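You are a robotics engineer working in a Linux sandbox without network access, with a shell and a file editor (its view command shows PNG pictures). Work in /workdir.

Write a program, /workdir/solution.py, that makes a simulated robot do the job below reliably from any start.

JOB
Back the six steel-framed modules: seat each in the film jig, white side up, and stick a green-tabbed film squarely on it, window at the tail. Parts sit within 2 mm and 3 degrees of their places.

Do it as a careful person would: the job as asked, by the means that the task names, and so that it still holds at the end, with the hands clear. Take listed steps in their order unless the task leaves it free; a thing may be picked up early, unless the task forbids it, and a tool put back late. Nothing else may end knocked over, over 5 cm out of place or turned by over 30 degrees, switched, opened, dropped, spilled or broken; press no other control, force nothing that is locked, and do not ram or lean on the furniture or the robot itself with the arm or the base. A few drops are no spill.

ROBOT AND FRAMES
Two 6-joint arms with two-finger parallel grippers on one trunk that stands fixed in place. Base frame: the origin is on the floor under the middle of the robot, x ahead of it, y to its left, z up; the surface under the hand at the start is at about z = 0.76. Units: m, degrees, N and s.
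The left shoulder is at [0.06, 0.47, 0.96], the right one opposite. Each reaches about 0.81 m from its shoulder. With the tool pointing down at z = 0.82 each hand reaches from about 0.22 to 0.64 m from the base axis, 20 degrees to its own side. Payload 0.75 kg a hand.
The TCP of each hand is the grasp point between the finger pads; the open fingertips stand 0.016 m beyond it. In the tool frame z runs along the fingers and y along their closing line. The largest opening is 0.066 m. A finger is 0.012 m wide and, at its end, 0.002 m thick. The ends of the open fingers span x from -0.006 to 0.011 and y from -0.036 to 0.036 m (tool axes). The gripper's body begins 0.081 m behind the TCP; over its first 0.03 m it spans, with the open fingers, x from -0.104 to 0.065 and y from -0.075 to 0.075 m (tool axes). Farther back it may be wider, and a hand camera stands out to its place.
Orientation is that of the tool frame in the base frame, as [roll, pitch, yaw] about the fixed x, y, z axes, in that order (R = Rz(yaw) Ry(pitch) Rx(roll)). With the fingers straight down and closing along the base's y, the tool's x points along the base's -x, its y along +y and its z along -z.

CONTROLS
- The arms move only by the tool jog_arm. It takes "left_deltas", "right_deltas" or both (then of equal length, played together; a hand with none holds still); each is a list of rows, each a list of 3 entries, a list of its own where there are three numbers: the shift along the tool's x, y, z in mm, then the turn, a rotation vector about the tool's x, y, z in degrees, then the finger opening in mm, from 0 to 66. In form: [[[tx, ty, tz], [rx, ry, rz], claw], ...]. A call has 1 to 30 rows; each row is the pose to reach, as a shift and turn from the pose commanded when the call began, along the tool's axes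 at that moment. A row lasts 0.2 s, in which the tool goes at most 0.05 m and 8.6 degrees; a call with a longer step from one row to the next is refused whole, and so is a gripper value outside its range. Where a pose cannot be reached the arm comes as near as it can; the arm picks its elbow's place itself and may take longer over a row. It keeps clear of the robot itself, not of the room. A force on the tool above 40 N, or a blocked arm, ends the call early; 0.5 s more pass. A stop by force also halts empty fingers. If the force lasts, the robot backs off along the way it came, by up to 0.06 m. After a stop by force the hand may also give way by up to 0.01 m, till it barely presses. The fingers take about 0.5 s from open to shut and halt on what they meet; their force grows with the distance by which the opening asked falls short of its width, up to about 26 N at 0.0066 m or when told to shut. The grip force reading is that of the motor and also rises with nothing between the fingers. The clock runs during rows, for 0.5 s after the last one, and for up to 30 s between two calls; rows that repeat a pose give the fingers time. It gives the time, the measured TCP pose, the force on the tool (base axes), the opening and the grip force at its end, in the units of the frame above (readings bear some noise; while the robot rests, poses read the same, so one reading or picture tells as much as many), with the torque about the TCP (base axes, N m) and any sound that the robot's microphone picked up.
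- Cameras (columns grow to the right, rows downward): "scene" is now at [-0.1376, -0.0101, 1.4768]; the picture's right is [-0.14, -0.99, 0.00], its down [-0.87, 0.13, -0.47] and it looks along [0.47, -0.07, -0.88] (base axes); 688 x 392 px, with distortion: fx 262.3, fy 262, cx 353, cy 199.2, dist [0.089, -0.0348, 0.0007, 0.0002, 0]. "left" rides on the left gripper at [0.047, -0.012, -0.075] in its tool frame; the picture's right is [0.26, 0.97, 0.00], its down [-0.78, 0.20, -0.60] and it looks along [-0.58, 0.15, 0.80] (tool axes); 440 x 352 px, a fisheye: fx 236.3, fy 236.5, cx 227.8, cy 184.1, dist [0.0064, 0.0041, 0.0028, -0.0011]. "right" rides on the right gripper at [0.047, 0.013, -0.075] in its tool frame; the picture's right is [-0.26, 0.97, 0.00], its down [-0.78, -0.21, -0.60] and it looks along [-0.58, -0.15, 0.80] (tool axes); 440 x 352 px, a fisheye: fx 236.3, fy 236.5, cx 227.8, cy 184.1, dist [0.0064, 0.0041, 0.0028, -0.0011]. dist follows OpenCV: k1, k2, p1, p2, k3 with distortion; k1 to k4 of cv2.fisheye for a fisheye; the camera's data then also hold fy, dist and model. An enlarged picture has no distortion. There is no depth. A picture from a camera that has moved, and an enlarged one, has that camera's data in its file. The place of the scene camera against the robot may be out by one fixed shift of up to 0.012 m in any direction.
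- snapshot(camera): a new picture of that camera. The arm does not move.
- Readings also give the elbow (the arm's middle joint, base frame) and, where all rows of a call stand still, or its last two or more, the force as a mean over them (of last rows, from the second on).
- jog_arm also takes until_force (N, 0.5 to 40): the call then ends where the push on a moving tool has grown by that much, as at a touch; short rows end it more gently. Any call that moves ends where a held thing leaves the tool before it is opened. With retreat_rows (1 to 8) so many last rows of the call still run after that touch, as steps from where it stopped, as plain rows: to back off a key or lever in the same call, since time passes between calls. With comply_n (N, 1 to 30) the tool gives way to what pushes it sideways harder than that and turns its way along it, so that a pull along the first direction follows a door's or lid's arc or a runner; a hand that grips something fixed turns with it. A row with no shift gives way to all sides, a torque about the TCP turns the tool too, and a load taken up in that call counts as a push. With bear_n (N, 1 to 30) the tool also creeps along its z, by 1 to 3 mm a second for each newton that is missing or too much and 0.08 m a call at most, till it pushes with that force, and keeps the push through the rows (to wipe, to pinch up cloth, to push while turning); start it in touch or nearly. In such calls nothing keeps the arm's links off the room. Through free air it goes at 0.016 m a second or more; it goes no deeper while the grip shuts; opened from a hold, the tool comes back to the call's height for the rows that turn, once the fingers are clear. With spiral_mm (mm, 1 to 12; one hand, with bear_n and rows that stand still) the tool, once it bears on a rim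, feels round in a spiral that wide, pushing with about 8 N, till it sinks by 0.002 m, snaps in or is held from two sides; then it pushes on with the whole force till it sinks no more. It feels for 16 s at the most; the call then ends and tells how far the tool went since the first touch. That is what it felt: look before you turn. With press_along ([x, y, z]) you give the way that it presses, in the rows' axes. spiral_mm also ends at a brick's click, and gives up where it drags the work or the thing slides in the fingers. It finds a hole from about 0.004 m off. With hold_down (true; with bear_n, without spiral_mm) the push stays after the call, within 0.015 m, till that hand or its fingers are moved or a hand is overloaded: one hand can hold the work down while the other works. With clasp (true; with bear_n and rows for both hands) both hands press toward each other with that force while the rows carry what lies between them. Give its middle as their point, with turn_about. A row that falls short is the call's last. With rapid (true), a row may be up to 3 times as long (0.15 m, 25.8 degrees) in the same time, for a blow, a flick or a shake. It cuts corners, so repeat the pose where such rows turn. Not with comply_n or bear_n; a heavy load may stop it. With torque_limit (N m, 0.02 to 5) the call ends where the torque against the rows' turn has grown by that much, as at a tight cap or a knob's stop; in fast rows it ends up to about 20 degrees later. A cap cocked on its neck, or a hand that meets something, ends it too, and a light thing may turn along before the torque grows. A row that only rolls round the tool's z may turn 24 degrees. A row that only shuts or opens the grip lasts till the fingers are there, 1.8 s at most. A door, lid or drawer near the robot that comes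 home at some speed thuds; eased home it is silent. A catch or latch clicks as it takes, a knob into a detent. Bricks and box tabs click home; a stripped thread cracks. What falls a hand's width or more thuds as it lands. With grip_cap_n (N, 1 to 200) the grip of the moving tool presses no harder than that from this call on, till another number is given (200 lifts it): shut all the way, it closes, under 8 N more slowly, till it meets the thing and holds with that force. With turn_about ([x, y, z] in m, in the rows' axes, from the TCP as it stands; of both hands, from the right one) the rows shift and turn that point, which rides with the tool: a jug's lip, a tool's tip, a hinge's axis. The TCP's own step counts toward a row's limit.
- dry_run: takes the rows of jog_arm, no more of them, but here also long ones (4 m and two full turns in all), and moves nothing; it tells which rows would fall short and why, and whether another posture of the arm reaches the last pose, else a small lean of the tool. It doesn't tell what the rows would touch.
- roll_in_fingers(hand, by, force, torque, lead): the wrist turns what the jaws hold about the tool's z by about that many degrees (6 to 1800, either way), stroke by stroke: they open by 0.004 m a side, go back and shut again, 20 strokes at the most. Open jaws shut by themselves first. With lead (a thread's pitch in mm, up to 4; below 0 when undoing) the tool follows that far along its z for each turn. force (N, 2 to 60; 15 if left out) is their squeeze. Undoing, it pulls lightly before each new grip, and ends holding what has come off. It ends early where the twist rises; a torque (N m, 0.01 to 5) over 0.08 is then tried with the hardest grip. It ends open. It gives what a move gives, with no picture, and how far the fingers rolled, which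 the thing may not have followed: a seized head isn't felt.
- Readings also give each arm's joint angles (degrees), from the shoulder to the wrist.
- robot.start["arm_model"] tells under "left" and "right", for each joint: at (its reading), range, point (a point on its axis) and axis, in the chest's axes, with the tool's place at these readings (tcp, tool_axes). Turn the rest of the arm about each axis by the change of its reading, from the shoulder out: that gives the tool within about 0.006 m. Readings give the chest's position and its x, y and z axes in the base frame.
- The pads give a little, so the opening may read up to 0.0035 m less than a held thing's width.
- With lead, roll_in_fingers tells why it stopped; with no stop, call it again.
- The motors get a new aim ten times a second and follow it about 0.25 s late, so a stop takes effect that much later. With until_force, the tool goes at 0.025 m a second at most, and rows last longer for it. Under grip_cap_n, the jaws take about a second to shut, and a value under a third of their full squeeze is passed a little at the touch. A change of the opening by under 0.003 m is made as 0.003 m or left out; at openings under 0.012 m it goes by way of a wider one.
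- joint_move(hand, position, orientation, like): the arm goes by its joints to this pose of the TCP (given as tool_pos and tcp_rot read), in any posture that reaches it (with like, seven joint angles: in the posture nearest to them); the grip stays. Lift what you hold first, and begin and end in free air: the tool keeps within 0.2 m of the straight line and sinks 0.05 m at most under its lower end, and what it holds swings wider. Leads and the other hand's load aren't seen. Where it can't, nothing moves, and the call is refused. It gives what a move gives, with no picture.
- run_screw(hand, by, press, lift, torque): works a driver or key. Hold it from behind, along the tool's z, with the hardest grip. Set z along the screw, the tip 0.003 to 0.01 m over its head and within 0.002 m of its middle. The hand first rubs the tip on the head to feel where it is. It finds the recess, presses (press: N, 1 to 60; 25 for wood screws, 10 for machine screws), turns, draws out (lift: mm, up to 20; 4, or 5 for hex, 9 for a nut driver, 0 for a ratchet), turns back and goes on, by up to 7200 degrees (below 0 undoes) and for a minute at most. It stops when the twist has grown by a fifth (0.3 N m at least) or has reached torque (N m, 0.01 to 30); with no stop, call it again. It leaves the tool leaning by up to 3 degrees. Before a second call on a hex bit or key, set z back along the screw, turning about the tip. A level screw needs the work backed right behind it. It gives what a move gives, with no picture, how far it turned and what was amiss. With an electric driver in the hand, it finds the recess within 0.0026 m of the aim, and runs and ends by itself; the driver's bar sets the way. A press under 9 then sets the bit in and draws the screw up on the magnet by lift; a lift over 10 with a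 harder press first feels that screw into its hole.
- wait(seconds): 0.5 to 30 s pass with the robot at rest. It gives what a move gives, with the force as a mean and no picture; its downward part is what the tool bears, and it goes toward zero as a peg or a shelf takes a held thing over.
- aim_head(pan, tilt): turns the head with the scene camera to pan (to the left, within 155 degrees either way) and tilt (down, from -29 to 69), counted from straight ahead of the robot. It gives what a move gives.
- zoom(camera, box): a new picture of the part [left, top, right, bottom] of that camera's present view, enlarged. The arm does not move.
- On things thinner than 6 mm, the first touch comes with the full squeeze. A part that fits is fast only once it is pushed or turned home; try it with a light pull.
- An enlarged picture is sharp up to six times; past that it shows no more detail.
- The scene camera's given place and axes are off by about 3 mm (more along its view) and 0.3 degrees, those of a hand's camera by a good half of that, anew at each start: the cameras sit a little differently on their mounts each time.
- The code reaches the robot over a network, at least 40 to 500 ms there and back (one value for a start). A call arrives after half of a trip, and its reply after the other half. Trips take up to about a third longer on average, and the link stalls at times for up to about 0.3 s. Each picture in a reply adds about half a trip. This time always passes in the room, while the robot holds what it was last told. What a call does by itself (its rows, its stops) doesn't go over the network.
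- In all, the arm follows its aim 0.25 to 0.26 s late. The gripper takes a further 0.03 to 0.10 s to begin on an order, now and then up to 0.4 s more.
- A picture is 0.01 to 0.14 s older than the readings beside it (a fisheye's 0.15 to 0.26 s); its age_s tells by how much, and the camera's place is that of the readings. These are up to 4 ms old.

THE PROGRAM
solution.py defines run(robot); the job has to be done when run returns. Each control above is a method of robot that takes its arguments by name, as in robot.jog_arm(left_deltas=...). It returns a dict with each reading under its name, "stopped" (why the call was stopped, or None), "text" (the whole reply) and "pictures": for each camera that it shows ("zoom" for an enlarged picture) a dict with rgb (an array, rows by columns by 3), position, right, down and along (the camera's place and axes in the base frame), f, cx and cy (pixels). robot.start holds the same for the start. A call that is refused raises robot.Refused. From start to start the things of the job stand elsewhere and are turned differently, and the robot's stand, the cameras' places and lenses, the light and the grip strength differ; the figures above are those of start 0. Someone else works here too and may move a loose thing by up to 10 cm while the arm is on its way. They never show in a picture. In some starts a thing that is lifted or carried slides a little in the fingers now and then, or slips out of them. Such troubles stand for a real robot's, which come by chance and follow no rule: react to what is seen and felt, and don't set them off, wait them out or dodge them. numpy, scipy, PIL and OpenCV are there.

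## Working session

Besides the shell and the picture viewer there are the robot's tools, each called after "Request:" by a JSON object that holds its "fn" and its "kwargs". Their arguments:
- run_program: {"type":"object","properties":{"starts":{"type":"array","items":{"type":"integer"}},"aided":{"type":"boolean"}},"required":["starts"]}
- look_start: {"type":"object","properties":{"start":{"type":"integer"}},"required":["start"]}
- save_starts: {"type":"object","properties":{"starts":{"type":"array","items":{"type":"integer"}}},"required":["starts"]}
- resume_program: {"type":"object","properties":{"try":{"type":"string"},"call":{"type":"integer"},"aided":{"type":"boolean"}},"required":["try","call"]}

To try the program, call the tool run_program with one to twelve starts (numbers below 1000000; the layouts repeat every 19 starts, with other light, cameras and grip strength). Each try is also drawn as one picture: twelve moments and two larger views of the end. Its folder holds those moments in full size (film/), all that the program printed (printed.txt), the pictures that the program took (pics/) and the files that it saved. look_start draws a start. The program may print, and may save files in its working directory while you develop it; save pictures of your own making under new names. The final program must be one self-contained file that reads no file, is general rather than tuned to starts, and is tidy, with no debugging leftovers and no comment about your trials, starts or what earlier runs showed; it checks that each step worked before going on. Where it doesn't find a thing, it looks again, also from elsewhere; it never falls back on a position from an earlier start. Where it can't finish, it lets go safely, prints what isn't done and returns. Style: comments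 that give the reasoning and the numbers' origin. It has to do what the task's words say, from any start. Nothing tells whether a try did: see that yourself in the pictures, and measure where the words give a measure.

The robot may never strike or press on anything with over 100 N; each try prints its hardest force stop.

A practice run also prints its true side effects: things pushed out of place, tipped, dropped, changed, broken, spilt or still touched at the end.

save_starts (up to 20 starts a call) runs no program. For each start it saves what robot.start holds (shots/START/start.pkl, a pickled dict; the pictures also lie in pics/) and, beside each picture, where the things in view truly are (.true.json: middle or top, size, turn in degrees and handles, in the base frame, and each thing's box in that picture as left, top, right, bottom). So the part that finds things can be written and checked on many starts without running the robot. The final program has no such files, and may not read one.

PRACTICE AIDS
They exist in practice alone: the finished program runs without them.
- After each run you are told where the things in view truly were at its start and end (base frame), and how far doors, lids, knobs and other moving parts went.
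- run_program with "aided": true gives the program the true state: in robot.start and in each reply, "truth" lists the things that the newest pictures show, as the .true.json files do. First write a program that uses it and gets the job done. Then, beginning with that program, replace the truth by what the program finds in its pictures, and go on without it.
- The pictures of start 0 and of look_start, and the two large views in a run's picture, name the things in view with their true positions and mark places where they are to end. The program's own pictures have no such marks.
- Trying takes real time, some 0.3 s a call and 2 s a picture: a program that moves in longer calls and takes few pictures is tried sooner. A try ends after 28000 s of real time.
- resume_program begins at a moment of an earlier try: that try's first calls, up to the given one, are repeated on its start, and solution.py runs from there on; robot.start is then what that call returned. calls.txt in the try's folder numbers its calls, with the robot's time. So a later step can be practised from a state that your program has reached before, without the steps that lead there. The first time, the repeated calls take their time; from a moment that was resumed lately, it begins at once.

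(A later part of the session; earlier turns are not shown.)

```bash
cd /workdir; cat src/4_arm.py src/5_survey.py
```

```text
# ---------------------------------------------------------------- the arms

class Linkage:
    """An arm's geometry. Its six angles are the heading of the arm's plane, the upper arm's
    slope, the elbow's bend, and the wrist's roll, pitch and roll."""

    AXES = np.array([(0, 0, 1), (0, -1, 0), (0, 1, 0), (1, 0, 0), (0, 1, 0), (1, 0, 0)])
    # The joints' ranges less a margin; the pitch keeps 20 degrees off the wrist's singularity.
    LOW = np.array([-120, 9.0, 10, -160, 20, -170]) * DEG
    HIGH = np.array([120, 150, 150, 160, 120, 170]) * DEG

    def __init__(self, start, side):
        model = start["arm_model"][side]
        chest = from_axes(start["chest position"], start["chest axes"])
        joints = apply(chest, [*model["point"], model["tcp"]])[[1, 3, 5, 7]]
        self.shoulder = joints[0]
        self.upper, self.fore, self.hand = norm(np.diff(joints, axis=0))

    def frames(self, angles):
        """The frame after each joint, and the tool's."""
        links = [self.shoulder] + [(length, 0, 0) for length in (0, self.upper, self.fore, 0, 0)]
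        steps = [pose(link, angles[..., i, None] * self.AXES[i]) for i, link in enumerate(links)]
        steps.append(pose((self.hand, 0, 0), (0, np.pi / 2, 0)))
        return list(itertools.accumulate(steps, np.matmul))

    def tool(self, angles):
        return self.frames(angles)[-1]

    def jacobian(self, angles):
        """The tool's twist per turn of each joint."""
        *frames, tool = self.frames(angles)
        return np.array([adjoint(inverse(tool) @ frame)[:, 3:] @ axis
                         for frame, axis in zip(frames, self.AXES)]).T

    def angles(self, tool):
        """The angles for poses of the tool; out of reach they leave the arm straight."""
        wrist = tool[..., :3, 3] - self.hand * tool[..., :3, 2] - self.shoulder
        (x, y, z), a, b = np.moveaxis(wrist, -1, 0), self.upper, self.fore
        heading = np.arctan2(y, x)
        bend = np.arccos(np.clip((norm(wrist) ** 2 - a * a - b * b) / (2 * a * b), -1, 1))
        slope = np.arctan2(z, np.hypot(x, y)) + np.arctan2(b * np.sin(bend), a + b * np.cos(bend))
        m = (pose(turn=np.multiply.outer(slope - bend, (0, 1, 0)))
             @ pose(turn=np.multiply.outer(-heading, (0, 0, 1)))
             @ tool @ pose(turn=(0, -np.pi / 2, 0)))
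        return np.stack([heading, slope, bend, np.arctan2(m[..., 1, 0], -m[..., 2, 0]),
                         np.arccos(np.clip(m[..., 0, 0], -1, 1)),
                         np.arctan2(m[..., 0, 1], m[..., 0, 2])], axis=-1)

    def room(self, angles):
        """How far the joint nearest to its limit is from it."""
        return np.minimum(angles - self.LOW, self.HIGH - angles).min(axis=-1)


class Deviation:
    """A Kalman filter for how far the true hand lies from its reading. Its states are an offset
    in each joint, the sag of shoulder and elbow, a shift of the base, and a twist of the tool
    that holds only nearby. Their spreads add up to the "some mm and 2 to 6 degrees" given."""

    NEARBY = spread(2.0, 0.6)

    def __init__(self, linkage):
        self.linkage, self.last = linkage, None
        self.state = np.zeros(17)
        self.covariance = np.zeros((17, 17))
        self.covariance[:11, :11] = np.diag(np.r_[[1.0 * DEG] * 3, [2.5 * DEG] * 3,
                                                  [1.0 * DEG] * 2, [7 * MM] * 3] ** 2)
        self.covariance[11:, 11:] = self.NEARBY

    @staticmethod
    def _levers(angles):
        """The load on shoulder and elbow, as a share of that on a level arm."""
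        upper, fore = np.cos(angles[..., 1]), np.cos(angles[..., 1] - angles[..., 2])
        return np.stack([(upper + fore) / 2, fore], axis=-1)

    def _offsets(self, angles):
        return self.state[:6] + self._levers(angles) * self.state[6:8] @ np.eye(6)[1:3]

    def _effect(self, angles):
        """The tool's twist per unit of each state."""
        joints = self.linkage.jacobian(angles)
        shift = np.vstack([self.linkage.tool(angles)[:3, :3].T, np.zeros((3, 3))])
        return np.hstack([joints, joints[:, 1:3] * self._levers(angles), shift, np.eye(6)])

    def true(self, angles):
        tool = self.linkage.tool(angles + self._offsets(angles))
        return pose(self.state[8:11]) @ twisted(tool, self.state[11:])

    def angles(self, true):
        """The angles that are read where the tool truly has this pose."""
        tool = pose(-self.state[8:11]) @ true @ inverse(twisted(np.eye(4), self.state[11:]))
        angles = self.linkage.angles(tool)
        return angles - self._offsets(angles - self._offsets(angles))

    def doubt(self, angles):
        """Lets the nearby part fade with the way gone, and gives the covariance of the twist."""
        tool = self.linkage.tool(angles)
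        if self.last is not None:
            step = twist_between(self.last, tool)
            kept = np.exp(-norm(step[:3]) / 0.3 - norm(step[3:]) / 1.0 - 0.003)
            fade = np.r_[np.ones(11), np.full(6, kept)]
            self.state *= fade
            self.covariance *= np.outer(fade, fade)
            self.covariance[11:, 11:] += (1 - kept ** 2) * self.NEARBY
        self.last = tool
        effect = self._effect(angles)
        return effect @ self.covariance @ effect.T

    def learn(self, angles, seen, covariance):
        effect = self._effect(angles)
        gain = self.covariance @ effect.T @ inverse(effect @ self.covariance @ effect.T + covariance)
        self.state = self.state + gain @ twist_between(self.true(angles), seen)
        self.covariance = self.covariance - gain @ effect @ self.covariance


class Arm:
    """Moves one arm to true poses. Friction makes each joint trail its command by a lag that
    depends on the way it turns, so commands lead by that lag, which is learnt as the arm goes."""

    # Lags as measured in free air at half a metre's reach, turning down and turning up.
    LAGS = np.array([[-0.16, 0.38, -0.72, -0.12, -0.17, -0.15],
                     [0.14, 2.0, -0.02, 0.12, 0.17, 0.15]]) * DEG
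    # Errors under these are left alone; they move the fingertips by 0.3 mm or so.
    CLOSE = np.array([0.04, 0.04, 0.06, 0.1, 0.1, 0.2]) * DEG
    # What a short move may leave wrong, in the base's axes: the fingertips' shift, then turn.
    LEEWAY = np.array([0.3 * MM, 0.3 * MM, 2.5 * MM, 1.0 * DEG, 1.0 * DEG, 0.5 * DEG])
    # N m per radian of lag, from the force read while pressing on the jig.
    STIFFNESS = np.array([255, 290, 255, 100, 100, 100])

    def __init__(self, robot, side):
        self.robot, self.side = robot, side
        self.linkage = Linkage(robot.start, side)
        self.deviation = Deviation(self.linkage)
        self.lags, self.lags_seen = self.LAGS.copy(), np.full((2, 6), 3.0)
        self.claw, self.command, self.doubt = FULL_OPENING, None, None
        self._read(robot.start)
        self.whole = robot.start["pictures"][side]
        self.mount = self.given_mount = inverse(self.reading) @ camera_of(self.whole)

    def _read(self, reply):
        turn = Rotation.from_euler("xyz", reply[self.side + "_tcp_rot"], degrees=True)
        self.reading = pose(reply[self.side + "_tool_pos"], turn.as_rotvec())
        self.opening = reply[self.side + "_gripper_width"] / MM
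        self.reply = reply

    @property
    def angles(self):
        return self.linkage.angles(self.reading)

    @property
    def pose(self):
        return self.deviation.true(self.angles)

    def room_at(self, true):
        return self.linkage.room(self.deviation.angles(true))

    def set_command(self, reading):
        """An absolute move. Jogs are relative to the command, which this makes known."""
        turn = Rotation.from_matrix(reading[:3, :3]).as_euler("xyz", degrees=True)
        self._read(self.robot.joint_move(
            hand=self.side, position=reading[:3, 3].tolist(), orientation=turn.tolist(),
            like=self.reply[self.side + "_joint angles"]))
        self.command = self.linkage.angles(reading)

    def _rows_needed(self, path, shift_mm, turn_deg):
        """For each leg of a path of joint angles, its length in rows of this size."""
        poses = self.linkage.tool(path)
        steps = twist_between(poses[:-1], poses[1:])
        return np.maximum(norm(steps[:, :3]) / (shift_mm * MM),
                          norm(steps[:, 3:]) / (turn_deg * DEG))

    def _jog(self, commands):
        """Sends joint commands as rows: 30 to a call, none over 50 mm or 8.6 degrees.
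        A row that fell short would leave the command unknown, so each call is tried dry first."""
        path = np.vstack([self.command, commands])
        counts = self._rows_needed(path, 46, 8).astype(int) + 1
        commands = np.vstack([np.linspace(a, b, count + 1)[1:]
                              for a, b, count in zip(path, path[1:], counts)])
        for call in np.array_split(commands, np.ceil(len(commands) / 30)):
            steps = twist_between(self.linkage.tool(self.command), self.linkage.tool(call))
            rows = {self.side + "_deltas": [
                [(step[:3] / MM).tolist(), (step[3:] / DEG).tolist(), float(self.claw)]
                for step in steps]}
            if "fall short" in self.robot.dry_run(**rows)["text"]:
                raise Trouble(f"the way is out of the {self.side} hand's reach")
            self._read(self.robot.jog_arm(**rows))
            self.command = call[-1]
            if self.reply["stopped"]:
                self.command = self.angles
                raise Trouble(self.reply["stopped"])
            if np.abs(self.command - self.angles).max() > 5 * DEG:
                raise Trouble(f"the {self.side} arm does not follow its command")

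    def _load(self, angles):
        """Factors on the lags: the shoulder's grow with the hand's distance from it."""
        reach, factors = apart(self.linkage.tool(angles), pose(self.linkage.shoulder)), np.ones((2, 6))
        factors[:, 1] = reach / 0.5, (reach + 0.125) / 0.625
        return factors

    def _follow(self, path, learn=True):
        """Goes through these joint angles, a row each, and rests for two rows. A joint that
        is to stay put is led midway between its lags, where friction holds it best."""
        at, ways, commands = self.angles, np.zeros(6), []
        for angles in np.clip(path, Linkage.LOW - 0.5 * DEG, Linkage.HIGH + 3 * DEG):
            step = np.where(np.abs(angles - at) > self.CLOSE, angles - at, 0)
            at, ways = at + step, np.where(step == 0, ways, np.sign(step))
            down, up = self.lags * self._load(angles)
            commands.append(at + (up + down) / 2 + ways * (up - down) / 2)
        self._jog(commands + commands[-1:] * 2)
        if learn:
            # A running mean over the last dozen moves or so.
            shown = ways == [[-1], [1]]
            self.lags_seen = np.minimum(self.lags_seen + shown, 12)
            miss = (self.command - self.angles) / self._load(at) - self.lags
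            self.lags += shown * np.clip(miss, -0.8 * DEG, 0.8 * DEG) / self.lags_seen

    def _aim(self, goal):
        """The joint angles for a true pose close by. The joints come to rest in steps of some
        0.6 degrees, up to 5 mm at the fingertips. So shoulder, elbow and forearm stay put
        where the other joints can make up for them within the leeway."""
        exact, options = self.deviation.angles(goal), []
        effect = (np.kron(np.eye(2), goal[:3, :3]) @ adjoint(pose(-TIP))
                  @ self.linkage.jacobian(exact) / self.LEEWAY[:, None])
        for choice in itertools.product((False, True), repeat=3):
            moving = np.array([True, *choice, True, True])
            change = np.where(moving, 0, self.angles - exact)
            change[moving] = np.linalg.lstsq(effect[:, moving], -effect @ change, rcond=None)[0]
            options.append((norm(effect @ change) ** 2 + np.dot(choice, (1, 1.5, 0.3)), change))
        return exact + min(options, key=lambda option: option[0])[1]

    def line(self, goal, touching=False):
        """Moves straight to the true pose: at 40 mm a second, or at 15 where it may touch.
        Up to 40 mm, turning the joints evenly is straight enough."""
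        start = self.pose
        twist = twist_between(start, goal)
        count = int(max(norm(twist[:3]) / ((3 if touching else 8) * MM),
                        norm(twist[3:]) / (4 * DEG))) + 1
        shares = np.arange(1, count + 1)[:, None] / count
        path = (self.angles + shares * (self._aim(goal) - self.angles) if norm(twist[:3]) < 40 * MM
                else self.deviation.angles(twisted(start, shares * twist)))
        self._follow(path, learn=not touching)

    def miss(self, goal):
        return apply(self.pose, TIP) - apply(goal, TIP)

    def settle(self, goal, touching=False):
        """Moves straight to the true pose, and corrects twice what friction or a touch left
        over. The joints' steps allow about 1.5 mm sideways and 4 mm in height."""
        for _ in range(3):
            miss, turn = self.miss(goal), norm(twist_between(self.pose, goal)[3:])
            if norm(miss[:2]) < 1.5 * MM and abs(miss[2]) < 4 * MM and turn < 1.5 * DEG:
                return
            self.line(goal, touching)
        if norm(self.miss(goal)) > 9 * MM:
            raise Trouble(f"the {self.side} hand does not get to its place")

    def travel(self, goal, lack):
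        """Goes by the joints, lifted on the way by the height that lack(poses) asks for."""
        start, end = self.angles, self.deviation.angles(goal)
        poses = self.deviation.true(np.linspace(start, end, 41))
        # The lift falls off gently to either side of where it is needed.
        way = np.r_[0, np.cumsum(apart(poses[:-1], poses[1:]))]
        lift = (lack(poses) - 0.3 * np.maximum(np.abs(way - way[:, None]) - 20 * MM, 0)).max(axis=1)
        path = np.vstack([start, self.deviation.angles(raised(poses, np.maximum(lift, 0))), end])
        rows = np.r_[0, np.cumsum(self._rows_needed(path, 26, 6.5) + 1e-6)]
        # It starts and stops gently, and is at 130 mm a second half way.
        at = rows[-1] * (1 - np.cos(np.linspace(0, np.pi, int(1.57 * rows[-1]) + 3)[1:])) / 2
        self._follow(np.transpose([np.interp(at, rows, joint) for joint in path.T]))

    def grip(self, claw):
        """Five rows outlast the fingers' delay and their half second of travel."""
        self.claw = claw
        self._jog([self.command] * 5)

    def press(self, newtons):
        """Pushes the fingertips straight down for a second, by the lags that this force takes."""
        force = self.pose[:3, :3].T @ (0, 0, -newtons)
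        lags = self.linkage.jacobian(self.angles).T @ np.r_[force, np.cross(TIP, force)]
        shares = [0.25, 0.5, 0.75] + [1] * 6 + [0.5, 0]
        self._jog(self.command + np.outer(shares, lags / self.STIFFNESS))

    def look(self, points):
        """A picture of these points from the hand, with its camera where it is believed to be.
        The box stays within 35 degrees of the fingertips, where the camera sees past the hand."""
        left, top, right, bottom = window(self.whole, apply(inverse(self.pose @ self.mount), points))
        frame = [int(v) for v in np.clip([left, top, right, bottom], (60, 0, 300, 170),
                                         (160, 60, 400, 260))]
        view = View(self.robot.zoom(camera=self.side, box=frame)["pictures"]["zoom"])
        self.reading = view.camera @ inverse(self.given_mount)
        self.doubt = self.deviation.doubt(self.angles)
        view.camera = self.pose @ self.mount
        return view

    def hide_fingers(self, view):
        for solid in finger_solids(self.opening):
            view.hide(apply(self.pose, solid))

    def calibrate(self, view):
        """The camera sits some 2 mm off its given place; the fingertips show by how much."""
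        fit = view.fit(fingertips_shape(self.opening), self.pose, self.pose, spread(3, 0.1), 16)
        if fit.share > 0.5:
            self.mount = inverse(fit.pose) @ view.camera
            view.camera = self.pose @ self.mount
        return fit.share > 0.5

    def expect(self, T, covariance):
        """The covariance of where a thing will seem to be, given the doubt about the hand."""
        carry = adjoint(inverse(T) @ self.pose)
        return covariance + carry @ self.doubt @ carry.T

    def orient(self, view, fit, T, covariance):
        """Learns from a thing that is known to be at T, and gives its pose as seen after that."""
        seen = inverse(view.camera) @ fit.pose
        carry = adjoint(inverse(self.pose) @ fit.pose)
        blur = inverse(fit.information + inverse(spread(100, 30)))
        self.deviation.learn(self.angles, T @ inverse(fit.pose) @ self.pose,
                             carry @ (covariance + blur) @ carry.T)
        view.camera = self.pose @ self.mount
        return view.camera @ seen


# ---------------------------------------------------------------- the bench from above

# Stacks of trays with other work begin this far behind the jig's middle.
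TRAYS = 0.22


class Part:
    """A module or a film. Its nest is set only once a camera has seen it seated there."""

    def __init__(self, kind, T, nest=None):
        self.kind, self.pose, self.nest, self.pressed = kind, T, nest, False

    @property
    def tab(self):
        return apply(self.pose, self.kind.tab)[:2]


def identify(view, kind, tab):
    """The pose of the part whose coloured tab shows at this point, or None.
    The tab fixes where it lies; every turn is tried, level and tipped by 18 degrees."""
    tips = [(0, 0, 0)] + [(18 * DEG * np.cos(a), 18 * DEG * np.sin(a), 0)
                          for a in np.arange(0, 360, 60) * DEG]
    guesses = np.array([shifts(pose(tab, (0, 0, yaw)), 4 * MM, 4 * MM) @ pose(turn=tip)
                        @ pose(-kind.tab) for yaw in np.arange(0, 360, 10) * DEG for tip in tips])
    scores = np.array([view.match(kind.shape, group).max() for group in guesses])
    found = []
    for group in guesses[np.argsort(-scores)[:6]]:
        start = view.search(kind.shape, group, spread((1.5, 1.5, 1), (3, 3, 3)))
        expected = level((*start[:2, 3], kind.usual_z), yaw_of(start))
        fit = view.fit(kind.shape, start, expected, spread((10, 10, 8), 15))
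        found.append((fit.share + view.match(kind.shape, fit.pose[None])[0], fit.pose))
    merit, T = max(found, key=lambda item: item[0])
    # The finished sample lies on a yellow card and is not part of the job.
    on_card = view.share("yellow", apply(T, np.array(grid((-50, 60), (-45, 45))) * MM)) > 0.24
    return T if merit > 0.85 and not on_card else None


def parts_in(view, wanted, known):
    """The parts, beside the known ones, whose tabs show at points that wanted(point) accepts."""
    parts = []

    def fresh(kind, tab):
        return all(norm(part.tab - tab[:2]) > 18 * MM
                   for part in known + parts if part.kind is kind)

    for kind in KINDS:
        for tab in view.blobs(kind.colour, kind.usual_z + kind.tab[2]):
            T = identify(view, kind, tab) if fresh(kind, tab) and wanted(tab) else None
            if T is not None and fresh(kind, apply(T, kind.tab)):
                parts.append(Part(kind, T))
    return parts


def lies_at(view, kind, T):
    """Whether the head's camera sees such a part within 2.2 mm and 2 degrees of T.
    One that hangs on a post is tipped by 3 degrees or more."""
    play = spread((3, 3, 0.3), 3)
    fit = max((view.fit(kind.shape, start, T, play, 7)
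               for start in (T, view.search(kind.shape, T[None], spread(2, 3)))),
              key=lambda fit: fit.share)
    return (fit.share > 0.5 and view.match(kind.shape, fit.pose[None])[0] > 0.4
            and apart(fit.pose, T) < 2.2 * MM and norm(twist_between(T, fit.pose)[3:]) < 2 * DEG)


class Overview:
    """The head's camera. It is set right on the jig, which is level and of known height;
    the shift that remains is the same for all things, and the arms learn it."""

    # Middles of the close views, from the jig: first the row it stands in, then round about.
    TILE = np.array([0.26, 0.30])
    TILES = [(0, 0), (0, 1), (0, -1), (0, 2), (0, -2), (1, 0), (1, 1), (1, -1),
             (-1, 0), (-1, 1), (-1, -1)]

    def __init__(self, robot):
        self.robot, self.correction = robot, np.eye(4)
        self.whole = self.jig = None
        self.tall = []

    def look(self, middle, half):
        corners = np.array(rectangle(*np.transpose([middle - half, middle + half]), JIG_Z))
        frame = window(self.whole, apply(inverse(camera_of(self.whole)), corners))
        view = View(self.robot.zoom(camera="scene", box=frame)["pictures"]["zoom"])
        view.camera = self.correction @ view.camera
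        return view

    def look_at_jig(self, jig):
        return self.look(jig[:2, 3], np.array([0.14, 0.17]))

    def find_jig(self):
        """Looks ahead, then to either side; 50 degrees down meets the bench at arm's length."""
        for pan in (0, 30, -30):
            self.robot.aim_head(pan=pan, tilt=50)
            self.whole = self.robot.snapshot(camera="scene")["pictures"]["scene"]
            middle = 0.5 * np.array([np.cos(pan * DEG), np.sin(pan * DEG)])
            wide = self.look(middle, np.array([0.3, 0.5]))
            # Any orange point may be the middle of the first pedestal, at any turn of the jig.
            points = np.array(grid((-300, 300), (-500, 500), JIG_Z / MM, 8)) * MM + (*middle, 0)
            points = points[wide.share("orange", points[:, None]) > 0.9]
            if not len(points):
                continue
            guesses = np.concatenate([level(points, yaw * DEG) for yaw in range(0, 360, 10)])
            rough = wide.search(JIG, guesses @ inverse(pose((*NESTS[0], 0))),
                                spread((3, 3, 0), (0, 0, 2)))
            view = self.look_at_jig(rough)
            rough = view.search(JIG, shifts(rough, 8 * MM, 2 * MM, (0, 180)),
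                                spread((1, 1, 0), (0, 0, 1)))
            fit = view.fit(JIG, rough, rough, spread(15, (0.3, 0.3, 3)))
            if fit.share > 0.5:
                self.jig = level((*fit.pose[:2, 3], JIG_Z), yaw_of(fit.pose))
                self.correction = self.jig @ inverse(fit.pose)
                # The gel stick stands upright behind the row, its blue band 85 mm over the bench.
                self.tall = [point for point in wide.blobs("blue", BENCH_Z + 85 * MM)
                             if point[0] > self.jig[0, 3] + 0.1]
                return True
        return False

    def find_liner(self):
        """The pose of the film plate, or None. It stands beside the jig and square to it."""
        wide = self.look(self.jig[:2, 3], np.array([0.25, 0.5]))
        guesses = shifts(raised(self.jig, LINER_Z - JIG_Z), 0.42, 7 * MM)
        rough = wide.search(LINER, guesses[apart(guesses, self.jig) > 0.2],
                            spread((2, 2, 0), (0, 0, 2)))
        view = self.look(rough[:2, 3], np.array([0.14, 0.14]))
        fit = max((view.fit(LINER, T, rough, spread((10, 10, 0.3), (0.1, 0.1, 3)), 7)
                   for T in shifts(rough, 4 * MM, 4 * MM)), key=lambda fit: fit.share)
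        return fit.pose if fit.share > 0.35 else None

    def find_parts(self, known, enough):
        """Searches tile by tile for more parts till enough(parts) holds; gives the views too."""
        parts, views = list(known), []
        for tile in self.TILES:
            middle = self.jig[:2, 3] + tile * self.TILE

            def wanted(tab):
                return ((np.abs(tab[:2] - middle) <= self.TILE / 2 + 5 * MM).all()
                        and tab[0] < self.jig[0, 3] + TRAYS)

            # A part reaches 80 mm from its tab.
            views.append(self.look(middle, self.TILE / 2 + 80 * MM))
            parts += parts_in(views[-1], wanted, parts)
            if enough(parts):
                break
        return parts, views
```

```bash
cd /workdir; cat src/6_plan.py
```

```text
# ---------------------------------------------------------------- planning
# Neither arm reaches all nests, and a grip that reaches one may not suit the way a part lies.
# So a part goes in hops, each with one arm and one grasp, and is put down in between:
# on a vacated pad of the holder, on the film plate, or in a nest that is still empty.

class Heights:
    """Maps of how high things stand, with a cell to the millimetre. The one for the fingers has
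    1.5 mm to spare round each thing, the one for the gripper's body and for travel 9 mm."""

    SIZE = np.array([1000, 1700])

    def __init__(self, jig, solids):
        self.origin = jig[:2, 3] - self.SIZE / 2 * MM
        # Fingertips may touch the bare bench; the body keeps over all that lies flat on it.
        self.fine = np.full(self.SIZE, BENCH_Z - 3 * MM, np.float32)
        self.wide = np.full(self.SIZE, JIG_Z - 2 * MM, np.float32)
        for solid in sorted(solids, key=lambda solid: solid[:, 2].max()):
            hull, top = cv2.convexHull(self._cells(solid)[:, ::-1].copy()), solid[:, 2].max()
            for heights, margin in [(self.fine, 3), (self.wide, 18)][:1 + (top > JIG_Z - 2 * MM)]:
                cv2.fillConvexPoly(heights, hull, top)
                cv2.polylines(heights, [hull], True, top, margin)
        self.wide[self.SIZE[0] // 2 + round(TRAYS / MM):] = BENCH_Z + 0.2
        # The robot keeps its hands out of a box round its own base, as dry runs show.
        self.wide[:max(0, round((0.175 - self.origin[0]) / MM))] = 0.92

    def _cells(self, points):
        cells = np.rint((points[..., :2] - self.origin) / MM).astype(np.int32)
        return np.clip(cells, 0, self.SIZE - 1).astype(np.int32)

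    def depth(self, heights, tools, points):
        points = apply(tools, points)
        cells = self._cells(points)
        return (heights[cells[..., 0], cells[..., 1]] - points[..., 2]).max(axis=-1)

    def lack(self, tools, fingers):
        """How much higher the tool would have to be for 1 mm under the fingers, 4 under the body."""
        return np.maximum(0, np.maximum(self.depth(self.fine, tools, fingers) + 1 * MM,
                                        self.depth(self.wide, tools, BODY) + 4 * MM))

    def lack_on_way(self, tools, points):
        """The same in travel, where the arm strays by up to a centimetre: 18 mm under all."""
        return self.depth(self.wide, tools, np.vstack([points, BODY])) + 18 * MM


class Place:
    """Where a part lies (part) or may be put. In a nest, level is what the nest has to hold
    before: 0 nothing, 1 a module. A lean tips the part while the fingers have it there,
    and a slide is the shift by which it is drawn out before it is lifted."""

    def __init__(self, T, part=None, nest=None, level=0, lean=None, slide=None, cost=0):
        self.pose, self.part, self.nest, self.level, self.cost = T, part, nest, level, cost
        self.leaning, self.slide = lean is not None, slide
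        self.lean = lean if self.leaning else np.eye(4)
        self.held = T @ self.lean
        self.stops = [self.held] if slide is None else [pose(share * slide) @ self.held
                                                        for share in (0, 0.5, 1)]


class Bench:
    """What is known of the things on the bench."""

    def __init__(self):
        self.jig = self.liner = None
        self.fixed, self.parts, self.spots = [], [], {kind: [] for kind in KINDS}

    def set_jig(self, jig, tall):
        self.jig, self.fixed = jig, [apply(jig, solid) for solid in jig_solids()]
        self.fixed += [box((-22, 22), (-22, 22), (0, 35)) + point for point in tall]

    def set_liner(self, liner):
        """Films may be put down anywhere on the liner, 10 mm or more from its bars."""
        self.liner = liner
        self.fixed.append(apply(liner, box(*np.outer(LINER_HALF, (-1, 1)), (-14, 0))))
        self.spots[FILM] = [liner @ level(np.array(point) * MM, yaw * DEG) for yaw in (0, 90, -90)
                            for point in grid((-44, 44), (-58, 58), 0.5, 35)]

    def seat(self, nest):
        """The pose of a module in this nest, and of the film on it."""
        return self.jig @ pose((*NESTS[nest], MODULE_THICK))

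    def levels(self):
        return tuple(sum(part.nest == nest for part in self.parts) for nest in range(len(NESTS)))

    def seated(self, kind):
        return [part for part in self.parts if part.kind is kind and part.nest is not None]

    def loose(self):
        return [part for part in self.parts if part.nest is None]

    def note_pads(self, views):
        """Modules may be put down on the holder's pink pads. Level modules that lie on them show
        where these are, and how high; a pad that is not seen again is given up."""
        def seen(point):
            return (max(view.share("pink", point[None]) for view in views) > 0.5
                    or any(part.kind.covers(part.pose, point, 2 * MM) for part in self.loose()))

        lying = [part.pose for part in self.loose() if part.kind is MODULE
                 and tilt_of(part.pose) < 4 * DEG and self.off_jig(MODULE, part.pose)
                 and abs(part.pose[2, 3] - MODULE.usual_z) < 6 * MM]
        pads = [T for T in self.spots[MODULE][::2] if seen(T[:3, 3])]
        pads += [level((*T[:2, 3], np.median(lying, axis=0)[2, 3]), yaw_of(T))
                 for T in lying if all(apart(T, pad) > 30 * MM for pad in pads)]
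        self.spots[MODULE] = [pad @ level((0, 0, 0), yaw) for pad in pads for yaw in (0, np.pi)]

    def off_jig(self, kind, T):
        local, (low, high) = apply(inverse(self.jig) @ T, kind.points)[:, :2], np.transpose(PLATE)
        return ((local < low * MM) | (local > high * MM)).any(axis=1).all()

    def heights(self, parts):
        return Heights(self.jig, self.fixed + [apply(part.pose, solid) for part in parts
                                               for solid in part.kind.solids])

    def rest_parts(self, eye):
        """The head's camera at this point is unsure of depth. So a loose part that seems to be
        sunk into something is moved toward it till it lies on top."""
        heights = self.heights([part for part in self.parts if part.nest is not None])
        for part in self.loose():
            way = eye - part.pose[:3, 3]
            poses = pose(np.outer(np.arange(0, 15, 0.5) * MM, way / way[2])) @ part.pose
            face = np.array(grid((-33, 33), (-23, 23), part.kind.solids[0][0, 2] / MM, 6)) * MM
            part.pose = poses[np.argmax(heights.depth(heights.fine, poses, face) < MM)]

    def others(self, part):
        return [other for other in self.parts if other is not part]

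    def overlapping(self, kind, T):
        """The loose parts that come within 3 mm of a part at T or of the fingers that hold it."""
        fingers = apply(kind.grasps[kind.grasp_costs.argmin()], kind.fingers[kind.fingers[:, 2] > 0])
        points = apply(T, np.vstack([kind.points, fingers]))
        return [part for part in self.loose() if apart(part.pose, T) < 0.13
                and part.kind.covers(part.pose, points, 3 * MM).any()]

    def on_top_of(self, part):
        """The loose parts that lie on this one."""
        points = apply(part.pose, part.kind.points)

        def lies_on(other):
            shared = points[other.kind.covers(other.pose, points, -2 * MM)]
            return len(shared) > 1 and apply(inverse(other.pose), shared)[:, 2].mean() < 0

        return [other for other in self.loose() if other is not part and lies_on(other)]

    def pinned(self, film):
        """Whether the film runs under a clamp bar; the head's camera is good to 3 mm in this."""
        if self.liner is None:
            return False
        points = apply(inverse(self.liner) @ film.pose, FILM.points)
        return ((from_bars(points) < 3 * MM) & (np.abs(points[:, 2]) < 5 * MM)).any()

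    def slides(self, film):
        """The level shifts that draw a pinned film out, each with a cost. That takes some 10 N,
        which the arm trails by 10 mm, so they end 15 mm from the bars. The tab can't pass under
        a bar, nor the film through what stands higher; other films should not be shoved."""
        heights, others = self.heights([]), [part for part in self.loose() if part is not film]
        to_liner, tab = inverse(self.liner), FILM.solids[1]
        points = apply(film.pose, FILM.points)
        clamped = points[from_bars(apply(to_liner, points)) < 3 * MM].mean(axis=0)
        slides = []
        for angle in yaw_of(self.liner) + np.arange(0, 360, 22.5) * DEG:
            way = np.array([np.cos(angle), np.sin(angle), 0])
            poses = pose(np.outer(np.arange(0, 180, 5) * MM, way)) @ film.pose
            free = from_bars(apply(to_liner @ poses, FILM.points)).min(axis=1) > 15 * MM
            poses = poses[:free.argmax() + 1]
            gaps = from_bars(apply(to_liner @ poses, tab)).min(axis=1)
            depths = heights.depth(heights.fine, poses, FILM.points)
            if (free.any() and gaps.min() > min(gaps[0], 4 * MM) - 0.5 * MM
                    and depths.max() < max(depths[0], 4 * MM) + MM):
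                swept, slide = apply(poses, FILM.points), poses[-1, :3, 3] - poses[0, :3, 3]
                shoved = sum(part.kind.covers(part.pose, swept, 0).any() for part in others)
                # A pull that passes beside the clamped patch twists the tab in the fingers.
                lever = abs(np.cross(way, clamped - apply(film.pose, FILM.tab))[2])
                slides.append((slide, norm(slide) / 0.025 + lever / 0.015 + 20 * shoved))
        return slides

    def ways_to_take(self, part, handy):
        """Only a film that handy(part) finds hard to reach is taken with leaning fingers."""
        if part.kind is MODULE:
            return [Place(part.pose, part)]
        leans = [(None, 0)] + ([] if handy(part) else FILM_LEANS)
        return [Place(part.pose, part, lean=lean, slide=slide, cost=cost + extra)
                for slide, cost in (self.slides(part) if self.pinned(part) else [(None, 0)])
                for lean, extra in leans]

    def places(self, kind, handy):
        """Costs are in the units of a hop, which counts 10."""
        places = [place for part in self.loose() if part.kind is kind and not self.on_top_of(part)
                  for place in self.ways_to_take(part, handy)]
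        places += [Place(T) for T in self.spots[kind]]
        for nest in range(len(NESTS)):
            seat, level = self.seat(nest), KINDS.index(kind)
            places.append(Place(seat, nest=nest, level=level))
            places += [Place(seat, nest=nest, level=level, lean=lean, cost=cost)
                       for lean, cost in LEANS[kind]]
            if kind is FILM:
                places.append(Place(raised(seat, -MODULE_THICK), nest=nest, cost=3))
        return places


# The farthest nests can lie just out of a level part's reach. A film is then set down on its
# head edge and a module on an edge of the pedestal, and each tips home between the posts.
# In the same way, leaning fingers tip a far film up as they pinch its tab.
FILM_LEANS = [(turned_about((-36.5, 0, 0), (0, -a * DEG, 0)), 6 + a) for a in (4, 8, 12, 18, 24)]
LEANS = {FILM: FILM_LEANS[:3],
         MODULE: [(turned_about((0, -np.sign(a) * 18, -3), (a * DEG, 0, 0)), 6 + abs(a))
                  for a in (-20, -15, -10, -5, 5, 10, 15, 20)]}


class Planner:
    HOP = 10
    # A part may be let go this far over its seat, just clear of the posts, which guide it.
    DROP = 10 * MM

    def __init__(self, bench):
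        self.bench, self.arms, self.failures, self.cleared = bench, [], [], set()

    def tool_costs(self, arm, tools, heights, fingers, allowance):
        """The cost of each pose of the tool: it grows near the joints' limits, where the pose has
        to be raised to clear things, and near poses at which something went wrong before."""
        room = arm.room_at(tools)
        costs = np.where(room > 0, 12 * np.exp(-np.abs(room) / (3 * DEG)), np.inf)
        usable = np.flatnonzero(room > 0)
        if len(usable):
            lack = heights.lack(tools[usable], fingers)
            costs[usable] += np.where(lack <= allowance, self.HOP * lack / max(allowance, MM), np.inf)
        for failed in self.failures:
            step = twist_between(failed, tools)
            costs += 6 * ((norm(step[:, :3]) < 15 * MM) & (norm(step[:, 3:]) < 12 * DEG))
        return costs

    def best_pointing(self, arms, points, fingers):
        """The arm and the pose of its tool that best bring the fingertips to one of the points."""
        tools = (pose(points)[:, None] @ POINTING).reshape(-1, 4, 4)
        heights = self.bench.heights(self.bench.parts)
        costs = np.array([self.tool_costs(arm, tools, heights, fingers, 0) for arm in arms])
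        costs += np.tile(POINTING_COSTS, len(points))
        if costs.min() == np.inf:
            raise Trouble("no hand reaches there")
        arm, tool = np.unravel_index(costs.argmin(), costs.shape)
        return arms[arm], tools[tool]

    def grasp_costs(self, kind, place, heights, allowance):
        """For a part at this place: the cost of each arm with each grasp, in one row."""
        return np.concatenate([np.max([self.tool_costs(arm, T @ kind.grasps, heights, kind.fingers,
                                                       allowance) for T in place.stops], axis=0)
                               + kind.grasp_costs / 2 for arm in self.arms])

    def best_grasp(self, start, place):
        """The cost, arm and grasp of a hop, with all other parts where they are now."""
        kind, heights = start.part.kind, self.bench.heights(self.bench.others(start.part))
        costs = (self.grasp_costs(kind, start, heights, kind.slack)
                 + self.grasp_costs(kind, place, heights, self.DROP))
        arm, grasp = divmod(costs.argmin(), len(kind.grasps))
        return costs.min(), self.arms[arm], kind.grasps[grasp]

    def next_hop(self):
        """The first hop (start, place) of the cheapest way to fill most nests, or None."""
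        bench = self.bench
        heights = bench.heights(bench.seated(FILM))
        routes = [Routes(self, kind, heights) for kind in KINDS]
        while True:
            first, complete = self._search(routes)
            clearing = None if complete else self._clearing_hop(routes)
            if clearing or not first:
                return clearing
            route, source, target = first
            start, place = route.places[source], route.places[target]
            if not start.part:
                start = next(Place(part.pose, part) for part in bench.seated(MODULE)
                             if part.nest == start.nest)
            if self.best_grasp(start, place)[0] < np.inf:
                return start, place
            route.costs[source, target] = np.inf

    def _search(self, routes):
        """Dijkstra's search over what the nests hold; each step takes the handiest loose part."""
        levels, loose = self.bench.levels(), frozenset(self.bench.loose())
        in_way = set().union(*(route.in_way for route in routes))
        queue, seen, order = [(0, 0, levels, loose, None)], set(), itertools.count(1)
        best, most = None, sum(levels)
        while queue and most < 2 * len(NESTS):
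            cost, _, levels, loose, first = heapq.heappop(queue)
            if (levels, loose & in_way) in seen:
                continue
            seen.add((levels, loose & in_way))
            if sum(levels) > most:
                best, most = first, sum(levels)
            for route in routes:
                for step, source, target, after in route.steps(levels, loose, in_way):
                    # Films wait till all modules are seated, unless that costs a hop or more.
                    step += 2 * levels.count(0) * (route.kind is FILM)
                    # An awkward part waits too, as it gets easier when the others are gone.
                    step += 0 if first else route.places[source].cost
                    heapq.heappush(queue, (cost + step, next(order), after,
                                           loose - {route.places[source].part},
                                           first or (route, source, target)))
        return best, most == 2 * len(NESTS)

    def _clearing_hop(self, routes):
        """A hop that takes a loose part off a nest or another part to a free spot, or None.
        Each part is cleared away once only, since a later plan may put it there on purpose."""
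        in_way = set().union(*(route.in_way for route in routes),
                             *map(self.bench.on_top_of, self.bench.loose())) - self.cleared
        hops = [(route.costs[i, j], start, place) for route in routes
                for i, start in enumerate(route.places) if start.part in in_way
                for j, place in enumerate(route.places)
                if not place.part and place.nest is None and not route.blockers[j]]
        for cost, start, place in sorted(hops, key=lambda hop: hop[0]):
            if cost < np.inf and self.best_grasp(start, place)[0] < np.inf:
                self.cleared.add(start.part)
                return start, place
        return None


class Routes:
    """The cost of a hop between any two places for one kind of part. Loose parts are left out
    of the heights here, since most of them will be gone by the time of a later hop."""

    def __init__(self, planner, kind, heights):
        def handy(part):
            return planner.grasp_costs(kind, Place(part.pose), heights, kind.slack).min() < 4

        bench = planner.bench
        self.kind, self.places, self.level = kind, bench.places(kind, handy), KINDS.index(kind)
        self.blockers = [set(bench.overlapping(kind, place.pose)) for place in self.places]
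        self.in_way = {part for place, parts in zip(self.places, self.blockers) for part in parts
                       if place.nest is not None and bench.levels()[place.nest] <= place.level}
        take, put = (np.array([planner.grasp_costs(kind, place, heights, allowance)
                               for place in self.places])
                     for allowance in (kind.slack, planner.DROP))
        poses = np.array([place.pose for place in self.places])
        extra = np.array([place.cost for place in self.places])
        self.costs = ((take[:, None] + put).min(axis=2) + planner.HOP + extra[:, None] + extra
                      + 3 * apart(poses[:, None], poses))

    def steps(self, levels, loose, in_way):
        """Each way to fill a nest a level higher: cost, the first hop's places, levels after."""
        places = list(enumerate(self.places))
        groups = [([i for i, p in places if p.part in loose - in_way], loose)]
        groups += [([i], loose - {p.part}) for i, p in places if p.part in loose & in_way]
        if self.kind is MODULE:
            # A seated module without a film may go on to another nest.
            groups += [([i], loose) for i, p in places
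                       if p.nest is not None and not p.leaning and levels[p.nest] == 1]
        for sources, left in groups:
            free = [(i, p) for i, p in places if not (p.part or self.blockers[i] & left)
                    and (p.nest is None or levels[p.nest] == p.level)]
            if not sources:
                continue
            costs, first = self._cheapest(sources, [i for i, p in free
                                                    if p.level == 0 and not p.leaning])
            for i, goal in free:
                if goal.nest is not None and goal.level == self.level and costs[i] < np.inf:
                    source, after = self.places[first[i, 0]], list(levels)
                    after[goal.nest] += 1
                    if not source.part:
                        after[source.nest] -= 1
                    yield costs[i], *first[i], tuple(after)

    def _cheapest(self, sources, relays):
        """For each place the cost from any source by up to two relays, and that way's first hop."""
        costs = self.costs[sources].min(axis=0)
        first = np.c_[np.array(sources)[self.costs[sources].argmin(axis=0)], np.arange(len(costs))]
        for _ in range(2 if relays else 0):
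            via = costs[relays, None] + self.costs[relays]
            better = via.min(axis=0) < costs
            first[better] = first[relays][via.argmin(axis=0)[better]]
            costs = np.minimum(costs, via.min(axis=0))
        return costs, first
```

```bash
cd /workdir; cat src/7_hand.py src/8_job.py
```

```text
# ---------------------------------------------------------------- handling the parts

class Hand(Arm):
    """An arm at work on the bench. Each approach ends with looks from close by, so that the
    last centimetres are measured from the thing itself and the arm's errors drop out."""

    # So many pixels of the jig's outline, four posts or so, fix the hand's place on their own.
    ENOUGH = 300

    def __init__(self, robot, side, planner):
        super().__init__(robot, side)
        self.planner, self.bench = planner, planner.bench
        # Before its own shoulder, a hand is out of the other's way and hides nothing of the job.
        self.home = pose((0.3, np.sign(self.linkage.shoulder[1]) * 0.45, 1.03)) @ DOWN
        self.parked = self.calibrated = False
        # The part in the fingers, and its pose in the tool's axes.
        self.part = self.held = None

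    def _read(self, reply):
        super()._read(reply)
        if "left the tool" in (reply.get("stopped") or ""):
            self.part = self.held = None

    def go(self, goal):
        """Travels clear of all things, with what the fingers hold."""
        heights = self.bench.heights(self.bench.others(self.part))
        points = finger_points((self.opening, self.claw))
        if self.part:
            points = np.vstack([points, apply(self.held, self.part.kind.points)])
        self.parked = False
        self.travel(goal, lambda tools: heights.lack_on_way(tools, points))

    def rise(self, height_mm):
        self.line(raised(self.pose, height_mm * MM))

    def park(self):
        if not self.parked:
            if self.command is not None:
                self.go(self.deviation.true(self.linkage.angles(self.home)))
            self.set_command(self.home)
            self.parked = True

    def view_of(self, *poses):
        """A picture of parts at these poses and of 15 mm round them, the fingers marked."""
        view = self.look(np.vstack([apply(T, ring(52, 42) * MM) for T in poses]))
        self.hide_fingers(view)
        return view

    def prepare(self):
        """Over the jig, whose pale plate sets off the black fingers, the camera's mount is
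        measured and the arm's deviation, up to 3 cm, is seen for the first time."""
        self.claw = FULL_OPENING
        for height in (50, 70, 90):
            points = apply(self.bench.jig, np.array(grid((-75, 0), (-50, 50), height, 25)) * MM)
            self.go(self.planner.best_pointing([self], points, MODULE.fingers)[1])
            view = self.look(apply(self.bench.jig, np.array(rectangle(*PLATE)) * MM))
            self.calibrated = self.calibrate(view)
            self.hide_fingers(view)
            if self.sight_jig(view, 32) > self.ENOUGH and self.calibrated:
                return
        raise Trouble(f"the {self.side} hand's camera does not find the jig and the fingers")

    def sight_jig(self, view, reach_mm):
        """Corrects the arm's deviation by the jig, as far as the parts leave it in sight.
        Gives the length of outline that was used."""
        jig, hidden = self.bench.jig, view.hidden.copy()
        for part in self.bench.parts:
            if apart(part.pose, jig) < 0.25:
                for solid in part.kind.solids:
                    view.hide(apply(part.pose, solid))
        doubt = self.expect(jig, spread(0.1, 0.05))
        start = view.search(JIG, shifts(jig, reach_mm * MM, 2 * MM), doubt)
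        fit = max((view.fit(JIG, T, jig, doubt) for T in (jig, start)), key=lambda fit: fit.length)
        view.hidden = hidden
        # A short piece of outline may fit in a wrong place; it counts only if it fits well.
        if fit.share < 0.35 or (fit.length < self.ENOUGH and (fit.share < 0.6 or fit.length < 60)):
            return 0
        self.orient(view, fit, jig, spread(0.1, 0.05))
        if self.part:
            self.part.pose = self.pose @ self.held
        return fit.length

    def sight_nest(self, seat, tool):
        """Goes to this pose over a seat, with the deviation there known. At the jig's far rim
        the camera looks mostly past it, so the hand then backs off till the nest is in sight."""
        back = -tool[:3, 0] * (1, 1, 0) / norm(tool[:2, 0])
        for away in (0, 45 * MM, 90 * MM):
            self.go(pose(away * back) @ tool)
            view = self.view_of(seat, pose(away * back) @ seat)
            if self.part:
                self.sight_held(view)
            if self.sight_jig(view, 10) > self.ENOUGH:
                break
        else:
            raise Trouble("the jig is not in sight")
        if away:
            self.go(tool)

    def sight(self, view, part, learn=False):
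        """Measures a part that lies within 14 mm of its supposed pose. The first sight of it
        also corrects the arm's deviation, unless the part seems to have been moved."""
        shape, known = part.kind.shape, spread(3, (2, 2, 1))
        doubt = self.expect(part.pose, known)
        start = view.search(shape, shifts(part.pose, 14 * MM, 2 * MM, (-8, -4, 0, 4, 8)),
                            spread(1.5, 2))
        fit = max((view.fit(shape, T, part.pose, 4 * doubt) for T in (part.pose, start)),
                  key=lambda fit: fit.share)
        if fit.share < 0.4 or view.match(shape, fit.pose[None])[0] < 0.2:
            raise Trouble(f"a {part.kind.name} is not where it was seen")
        moved = twist_between(part.pose, fit.pose)
        likely = moved @ inverse(doubt) @ moved < 25
        part.pose = self.orient(view, fit, part.pose, known) if learn and likely else fit.pose

    def sight_held(self, view):
        """Measures the part in the fingers: it can slide between them and swing about their
        closing line, and hardly do else."""
        kind, expected = self.part.kind, self.pose @ self.held
        carry = adjoint(inverse(self.held) @ pose(TIP))
        play = carry @ spread((3, 1, 3), (3, 6, 1.5)) @ carry.T
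        fit = max((view.fit(kind.shape, T, expected, play)
                   for T in (expected, view.search(kind.shape, expected[None], play))),
                  key=lambda fit: fit.share)
        if abs(self.opening - kind.width) > 4 or fit.share < 0.35:
            raise Trouble(f"the {kind.name} is not in the fingers as it should be")
        self.part.pose, self.held = fit.pose, inverse(self.pose) @ fit.pose

    def usable(self, part, tools, costs, allowance, share=1.0):
        """The cheapest of these poses of the tool, raised by a share of what it lacks, or None."""
        heights, fingers = self.bench.heights(self.bench.others(part)), part.kind.fingers
        costs = costs + self.planner.tool_costs(self, tools, heights, fingers, allowance)
        tool = tools[costs.argmin()]
        return raised(tool, share * heights.lack(tool, fingers)) if costs.min() < np.inf else None

    def pick(self, start, grasp):
        """Takes the part, and tells whether it did; seen from close by, the grasp may not suit."""
        part, kind = start.part, start.part.kind
        self.claw = kind.opening
        # Backed off like this, the camera has the whole part in sight past the fingers.
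        self.go(raised(start.held @ grasp @ pose((0, 0, -20 * MM)), 28 * MM))
        for first in (True, False):
            self.sight(self.view_of(part.pose), part, learn=first)
            # The fingertips had better rest lightly on what is in the way than grip too high.
            tool = self.usable(part, (part.pose @ start.lean @ grasp)[None], 0, kind.slack + MM, 0.5)
            if tool is None:
                self.rise(20)
                return False
            # From here the fingertips are still 6 mm over a film's tab.
            self.settle(pose(19 * MM * part.pose[:3, 2]) @ tool)
        self.descend(tool)
        self.part, self.held = part, inverse(self.pose) @ part.pose @ start.lean
        part.nest, part.pressed = None, False
        self.grip(kind.squeeze)
        if start.slide is not None:
            drawn = pose(start.slide) @ self.pose
            for _ in range(2):
                self.line(drawn, touching=True)
        self.lift()
        self.sight_held(self.view_of(self.pose @ self.held))
        return True

    def descend(self, tool):
        """Tells whether the hand got down. Friction may stop it short once, a post does twice."""
        for _ in range(2):
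            self.line(tool, touching=True)
            if self.miss(tool)[2] < 3 * MM:
                return True
        return False

    def lift(self):
        """A trial of 12 mm pulls with some 15 N at most. What does not come is let go again."""
        down = self.pose
        self.line(raised(down, 12 * MM), touching=True)
        if self.miss(down)[2] < 4.5 * MM:
            self.descend(down)
            raise Trouble(f"a {self.let_go().kind.name} is held fast")
        self.rise(15)

    def release_pose(self, place):
        """Where the tool lets go of the part, as it now sits in the fingers."""
        leans = [(np.eye(4), 0)] + (LEANS[self.part.kind] if place.nest is not None else [])
        leans, costs = map(np.array, zip(*leans))
        tool = self.usable(self.part, place.pose @ leans @ inverse(self.held), costs,
                           Planner.DROP + 2 * MM)
        if tool is None:
            raise Trouble(f"the {self.part.kind.name} can't be put down as it is held")
        return tool

    def put(self, place):
        """Puts the part down. One that is only put aside may lie anyhow, since it is measured
        again when it is taken."""
        over = raised(self.release_pose(place), 35 * MM)
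        if place.nest is None:
            self.go(over)
        else:
            self.sight_nest(place.pose, over)
        for _ in range(4):
            # From 13 mm up a part is still 6 mm over the posts, whose lead-ins take 2.5 mm
            # of error. If it lands on one all the same, the hand goes back up and aims anew.
            self.settle(raised(self.release_pose(place), 13 * MM))
            view = self.view_of(place.pose, self.pose @ self.held)
            self.sight_held(view)
            self.sight_jig(view, 4)
            self.settle(raised(self.release_pose(place), 13 * MM))
            if self.descend(raised(self.release_pose(place), -1 * MM)) or place.nest is None:
                break
        part = self.let_go()
        part.pose = place.pose
        self.sight_at(part)
        if place.nest is not None and place.level == KINDS.index(part.kind):
            self.check(part, place.nest)

    def put_aside(self, origin):
        """Puts what the fingers hold down on the nearest free spot, or else where it came from."""
        kind = self.part.kind
        spots = [origin] + [T for T in self.bench.spots[kind]
                            if set(self.bench.overlapping(kind, T)) <= {self.part}]
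        tools = np.array(spots) @ inverse(self.held)
        costs = apart(tools, self.pose) / 0.03 + norm(twist_between(self.pose, tools)[:, 3:]) / 0.3
        tool = self.usable(self.part, tools, costs + 10 * (np.arange(len(spots)) == 0), Planner.DROP)
        tool = raised(tools[0], 3 * MM) if tool is None else tool
        self.go(raised(tool, 25 * MM))
        self.descend(tool)
        self.let_go()

    def let_go(self):
        part = self.part
        self.grip(part.kind.opening)
        self.part = self.held = None
        self.line(raised(self.pose, 12 * MM), touching=True)
        self.rise(25)
        return part

    def sight_at(self, part):
        view = self.view_of(part.pose)
        self.sight_jig(view, 4)
        self.sight(view, part)

    def check(self, part, nest):
        """A part counts as seated if it lies well within the 2 mm and 3 degrees allowed."""
        miss = twist_between(self.bench.seat(nest), part.pose)
        if (norm(miss[:2]) > 1.7 * MM or miss[2] > 1.5 * MM or norm(miss[3:5]) > 2.5 * DEG
                or abs(miss[5]) > 1.5 * DEG):
            raise Trouble(f"the {part.kind.name} in nest {nest + 1} does not seem to be seated")
        part.nest = nest

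    def press_on(self, film, tool):
        """Presses the film on with shut fingers, in the middle, where the pedestal backs it."""
        seat = self.bench.seat(film.nest)
        self.claw = 0
        self.sight_nest(seat, raised(tool, 30 * MM))
        self.settle(raised(tool, 5 * MM))
        self.line(raised(tool, -6 * MM), touching=True)
        self.press(10)
        self.claw = FILM.opening
        self.rise(35)
        film.pressed = True
        self.sight_at(film)
        self.check(film, film.nest)


# ---------------------------------------------------------------- the job

class Job:
    # The job takes 12 to 20 hops and 6 presses; the rest is for what slips or is moved.
    MOST_STEPS, MOST_SURVEYS = 70, 30

    def __init__(self, robot):
        self.robot, self.bench, self.overview = robot, Bench(), Overview(robot)
        self.planner = Planner(self.bench)
        self.hands = self.planner.arms = [Hand(robot, side, self.planner)
                                          for side in ("left", "right")]
        self.steps, self.working, self.origin, self.tools = 0, None, None, []

    def run(self):
        self.park()
        if not self.overview.find_jig():
            print("Not done: the jig was not found, so no module is backed.")
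            return
        self.bench.set_jig(self.overview.jig, self.overview.tall)
        for _ in range(self.MOST_SURVEYS):
            try:
                self.survey()
                if not self.undone() or not self.work():
                    break
            except (Trouble, self.robot.Refused) as trouble:
                print(f"{trouble}; looking again")
                self.recover()
        self.park()
        print("Not done: " + ", ".join(self.undone()) if self.undone()
              else "All six modules are seated and backed.")

    def undone(self):
        lacks = ["has no module", "has no film"]
        return [f"nest {nest + 1} {lacks[level]}" for nest, level in enumerate(self.bench.levels())
                if level < 2] + [f"the film in nest {film.nest + 1} is not pressed on"
                                 for film in self.unpressed()]

    def unpressed(self):
        return [film for film in self.bench.seated(FILM) if not film.pressed]

    def park(self, but=None):
        for hand in self.hands:
            if hand is not but:
                hand.park()

    def use(self, hand):
        """Only one hand is over the bench at a time."""
        self.park(but=hand)
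        self.working = hand
        return hand

    def survey(self):
        """Finds the parts anew with the head's camera, which also has the last word on what is
        seated. A hidden module stays, unless its pedestal shows or it is found to lie askew."""
        self.park()
        bench, sure, hidden = self.bench, [], []
        liner = self.overview.find_liner() if bench.liner is None else None
        if liner is not None:
            bench.set_liner(liner)
        view = self.overview.look_at_jig(bench.jig)
        for nest in range(len(NESTS)):
            seat = bench.seat(nest)
            known = {part.kind: part for part in bench.parts if part.nest == nest}
            module, film = (known.get(kind, Part(kind, seat, nest)) for kind in KINDS)
            if MODULE in known and lies_at(view, FILM, seat):
                sure += [module, film]
            elif lies_at(view, MODULE, seat):
                sure.append(module)
            elif MODULE in known and view.share("orange", apply(seat, ring(24, 12, -3) * MM)) < 0.2:
                hidden.append(module)

        def with_hidden(parts):
            return parts + [module for module in hidden if not any(
                part.kind is MODULE and norm(part.tab - module.tab) < 12 * MM for part in parts)]

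        parts, views = self.overview.find_parts(
            sure, lambda parts: len(with_hidden(parts)) >= 2 * len(NESTS))
        bench.parts = with_hidden(parts)
        bench.rest_parts(view.camera[:3, 3])
        bench.note_pads(views)

    def work(self):
        """Goes on as long as there is something to do, and tells whether there was."""
        for hand in self.hands:
            if not hand.calibrated:
                self.use(hand).prepare()
        before = self.steps
        while self.steps < self.MOST_STEPS and self.step():
            self.steps += 1
        return self.steps > before

    def step(self):
        for film in self.unpressed():
            middle = apply(self.bench.seat(film.nest), [(-1 * MM, 0, 5 * MM)])
            hand, tool = self.planner.best_pointing(self.hands, middle, finger_points((0,)))
            self.tools = [tool]
            self.use(hand).press_on(film, tool)
            return True
        hop = self.planner.next_hop()
        if hop is not None:
            self.move(*hop)
        return hop is not None

    def move(self, start, place):
        _, hand, grasp = self.planner.best_grasp(start, place)
        self.origin, self.tools = start.held, [start.held @ grasp, place.held @ grasp]
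        if self.use(hand).pick(start, grasp):
            hand.put(place)
        else:
            self.planner.failures += self.tools

    def recover(self):
        """Puts down what the hand holds, and lifts the hand clear."""
        hand = self.working
        if hand is None or hand.parked:
            return
        self.planner.failures += self.tools
        try:
            hand.rise(30)
            if hand.part:
                hand.put_aside(self.origin)
        except (Trouble, self.robot.Refused):
            hand.grip(FULL_OPENING)
            hand.part = hand.held = None
            hand.rise(30)


def run(robot):
    Job(robot).run()
```

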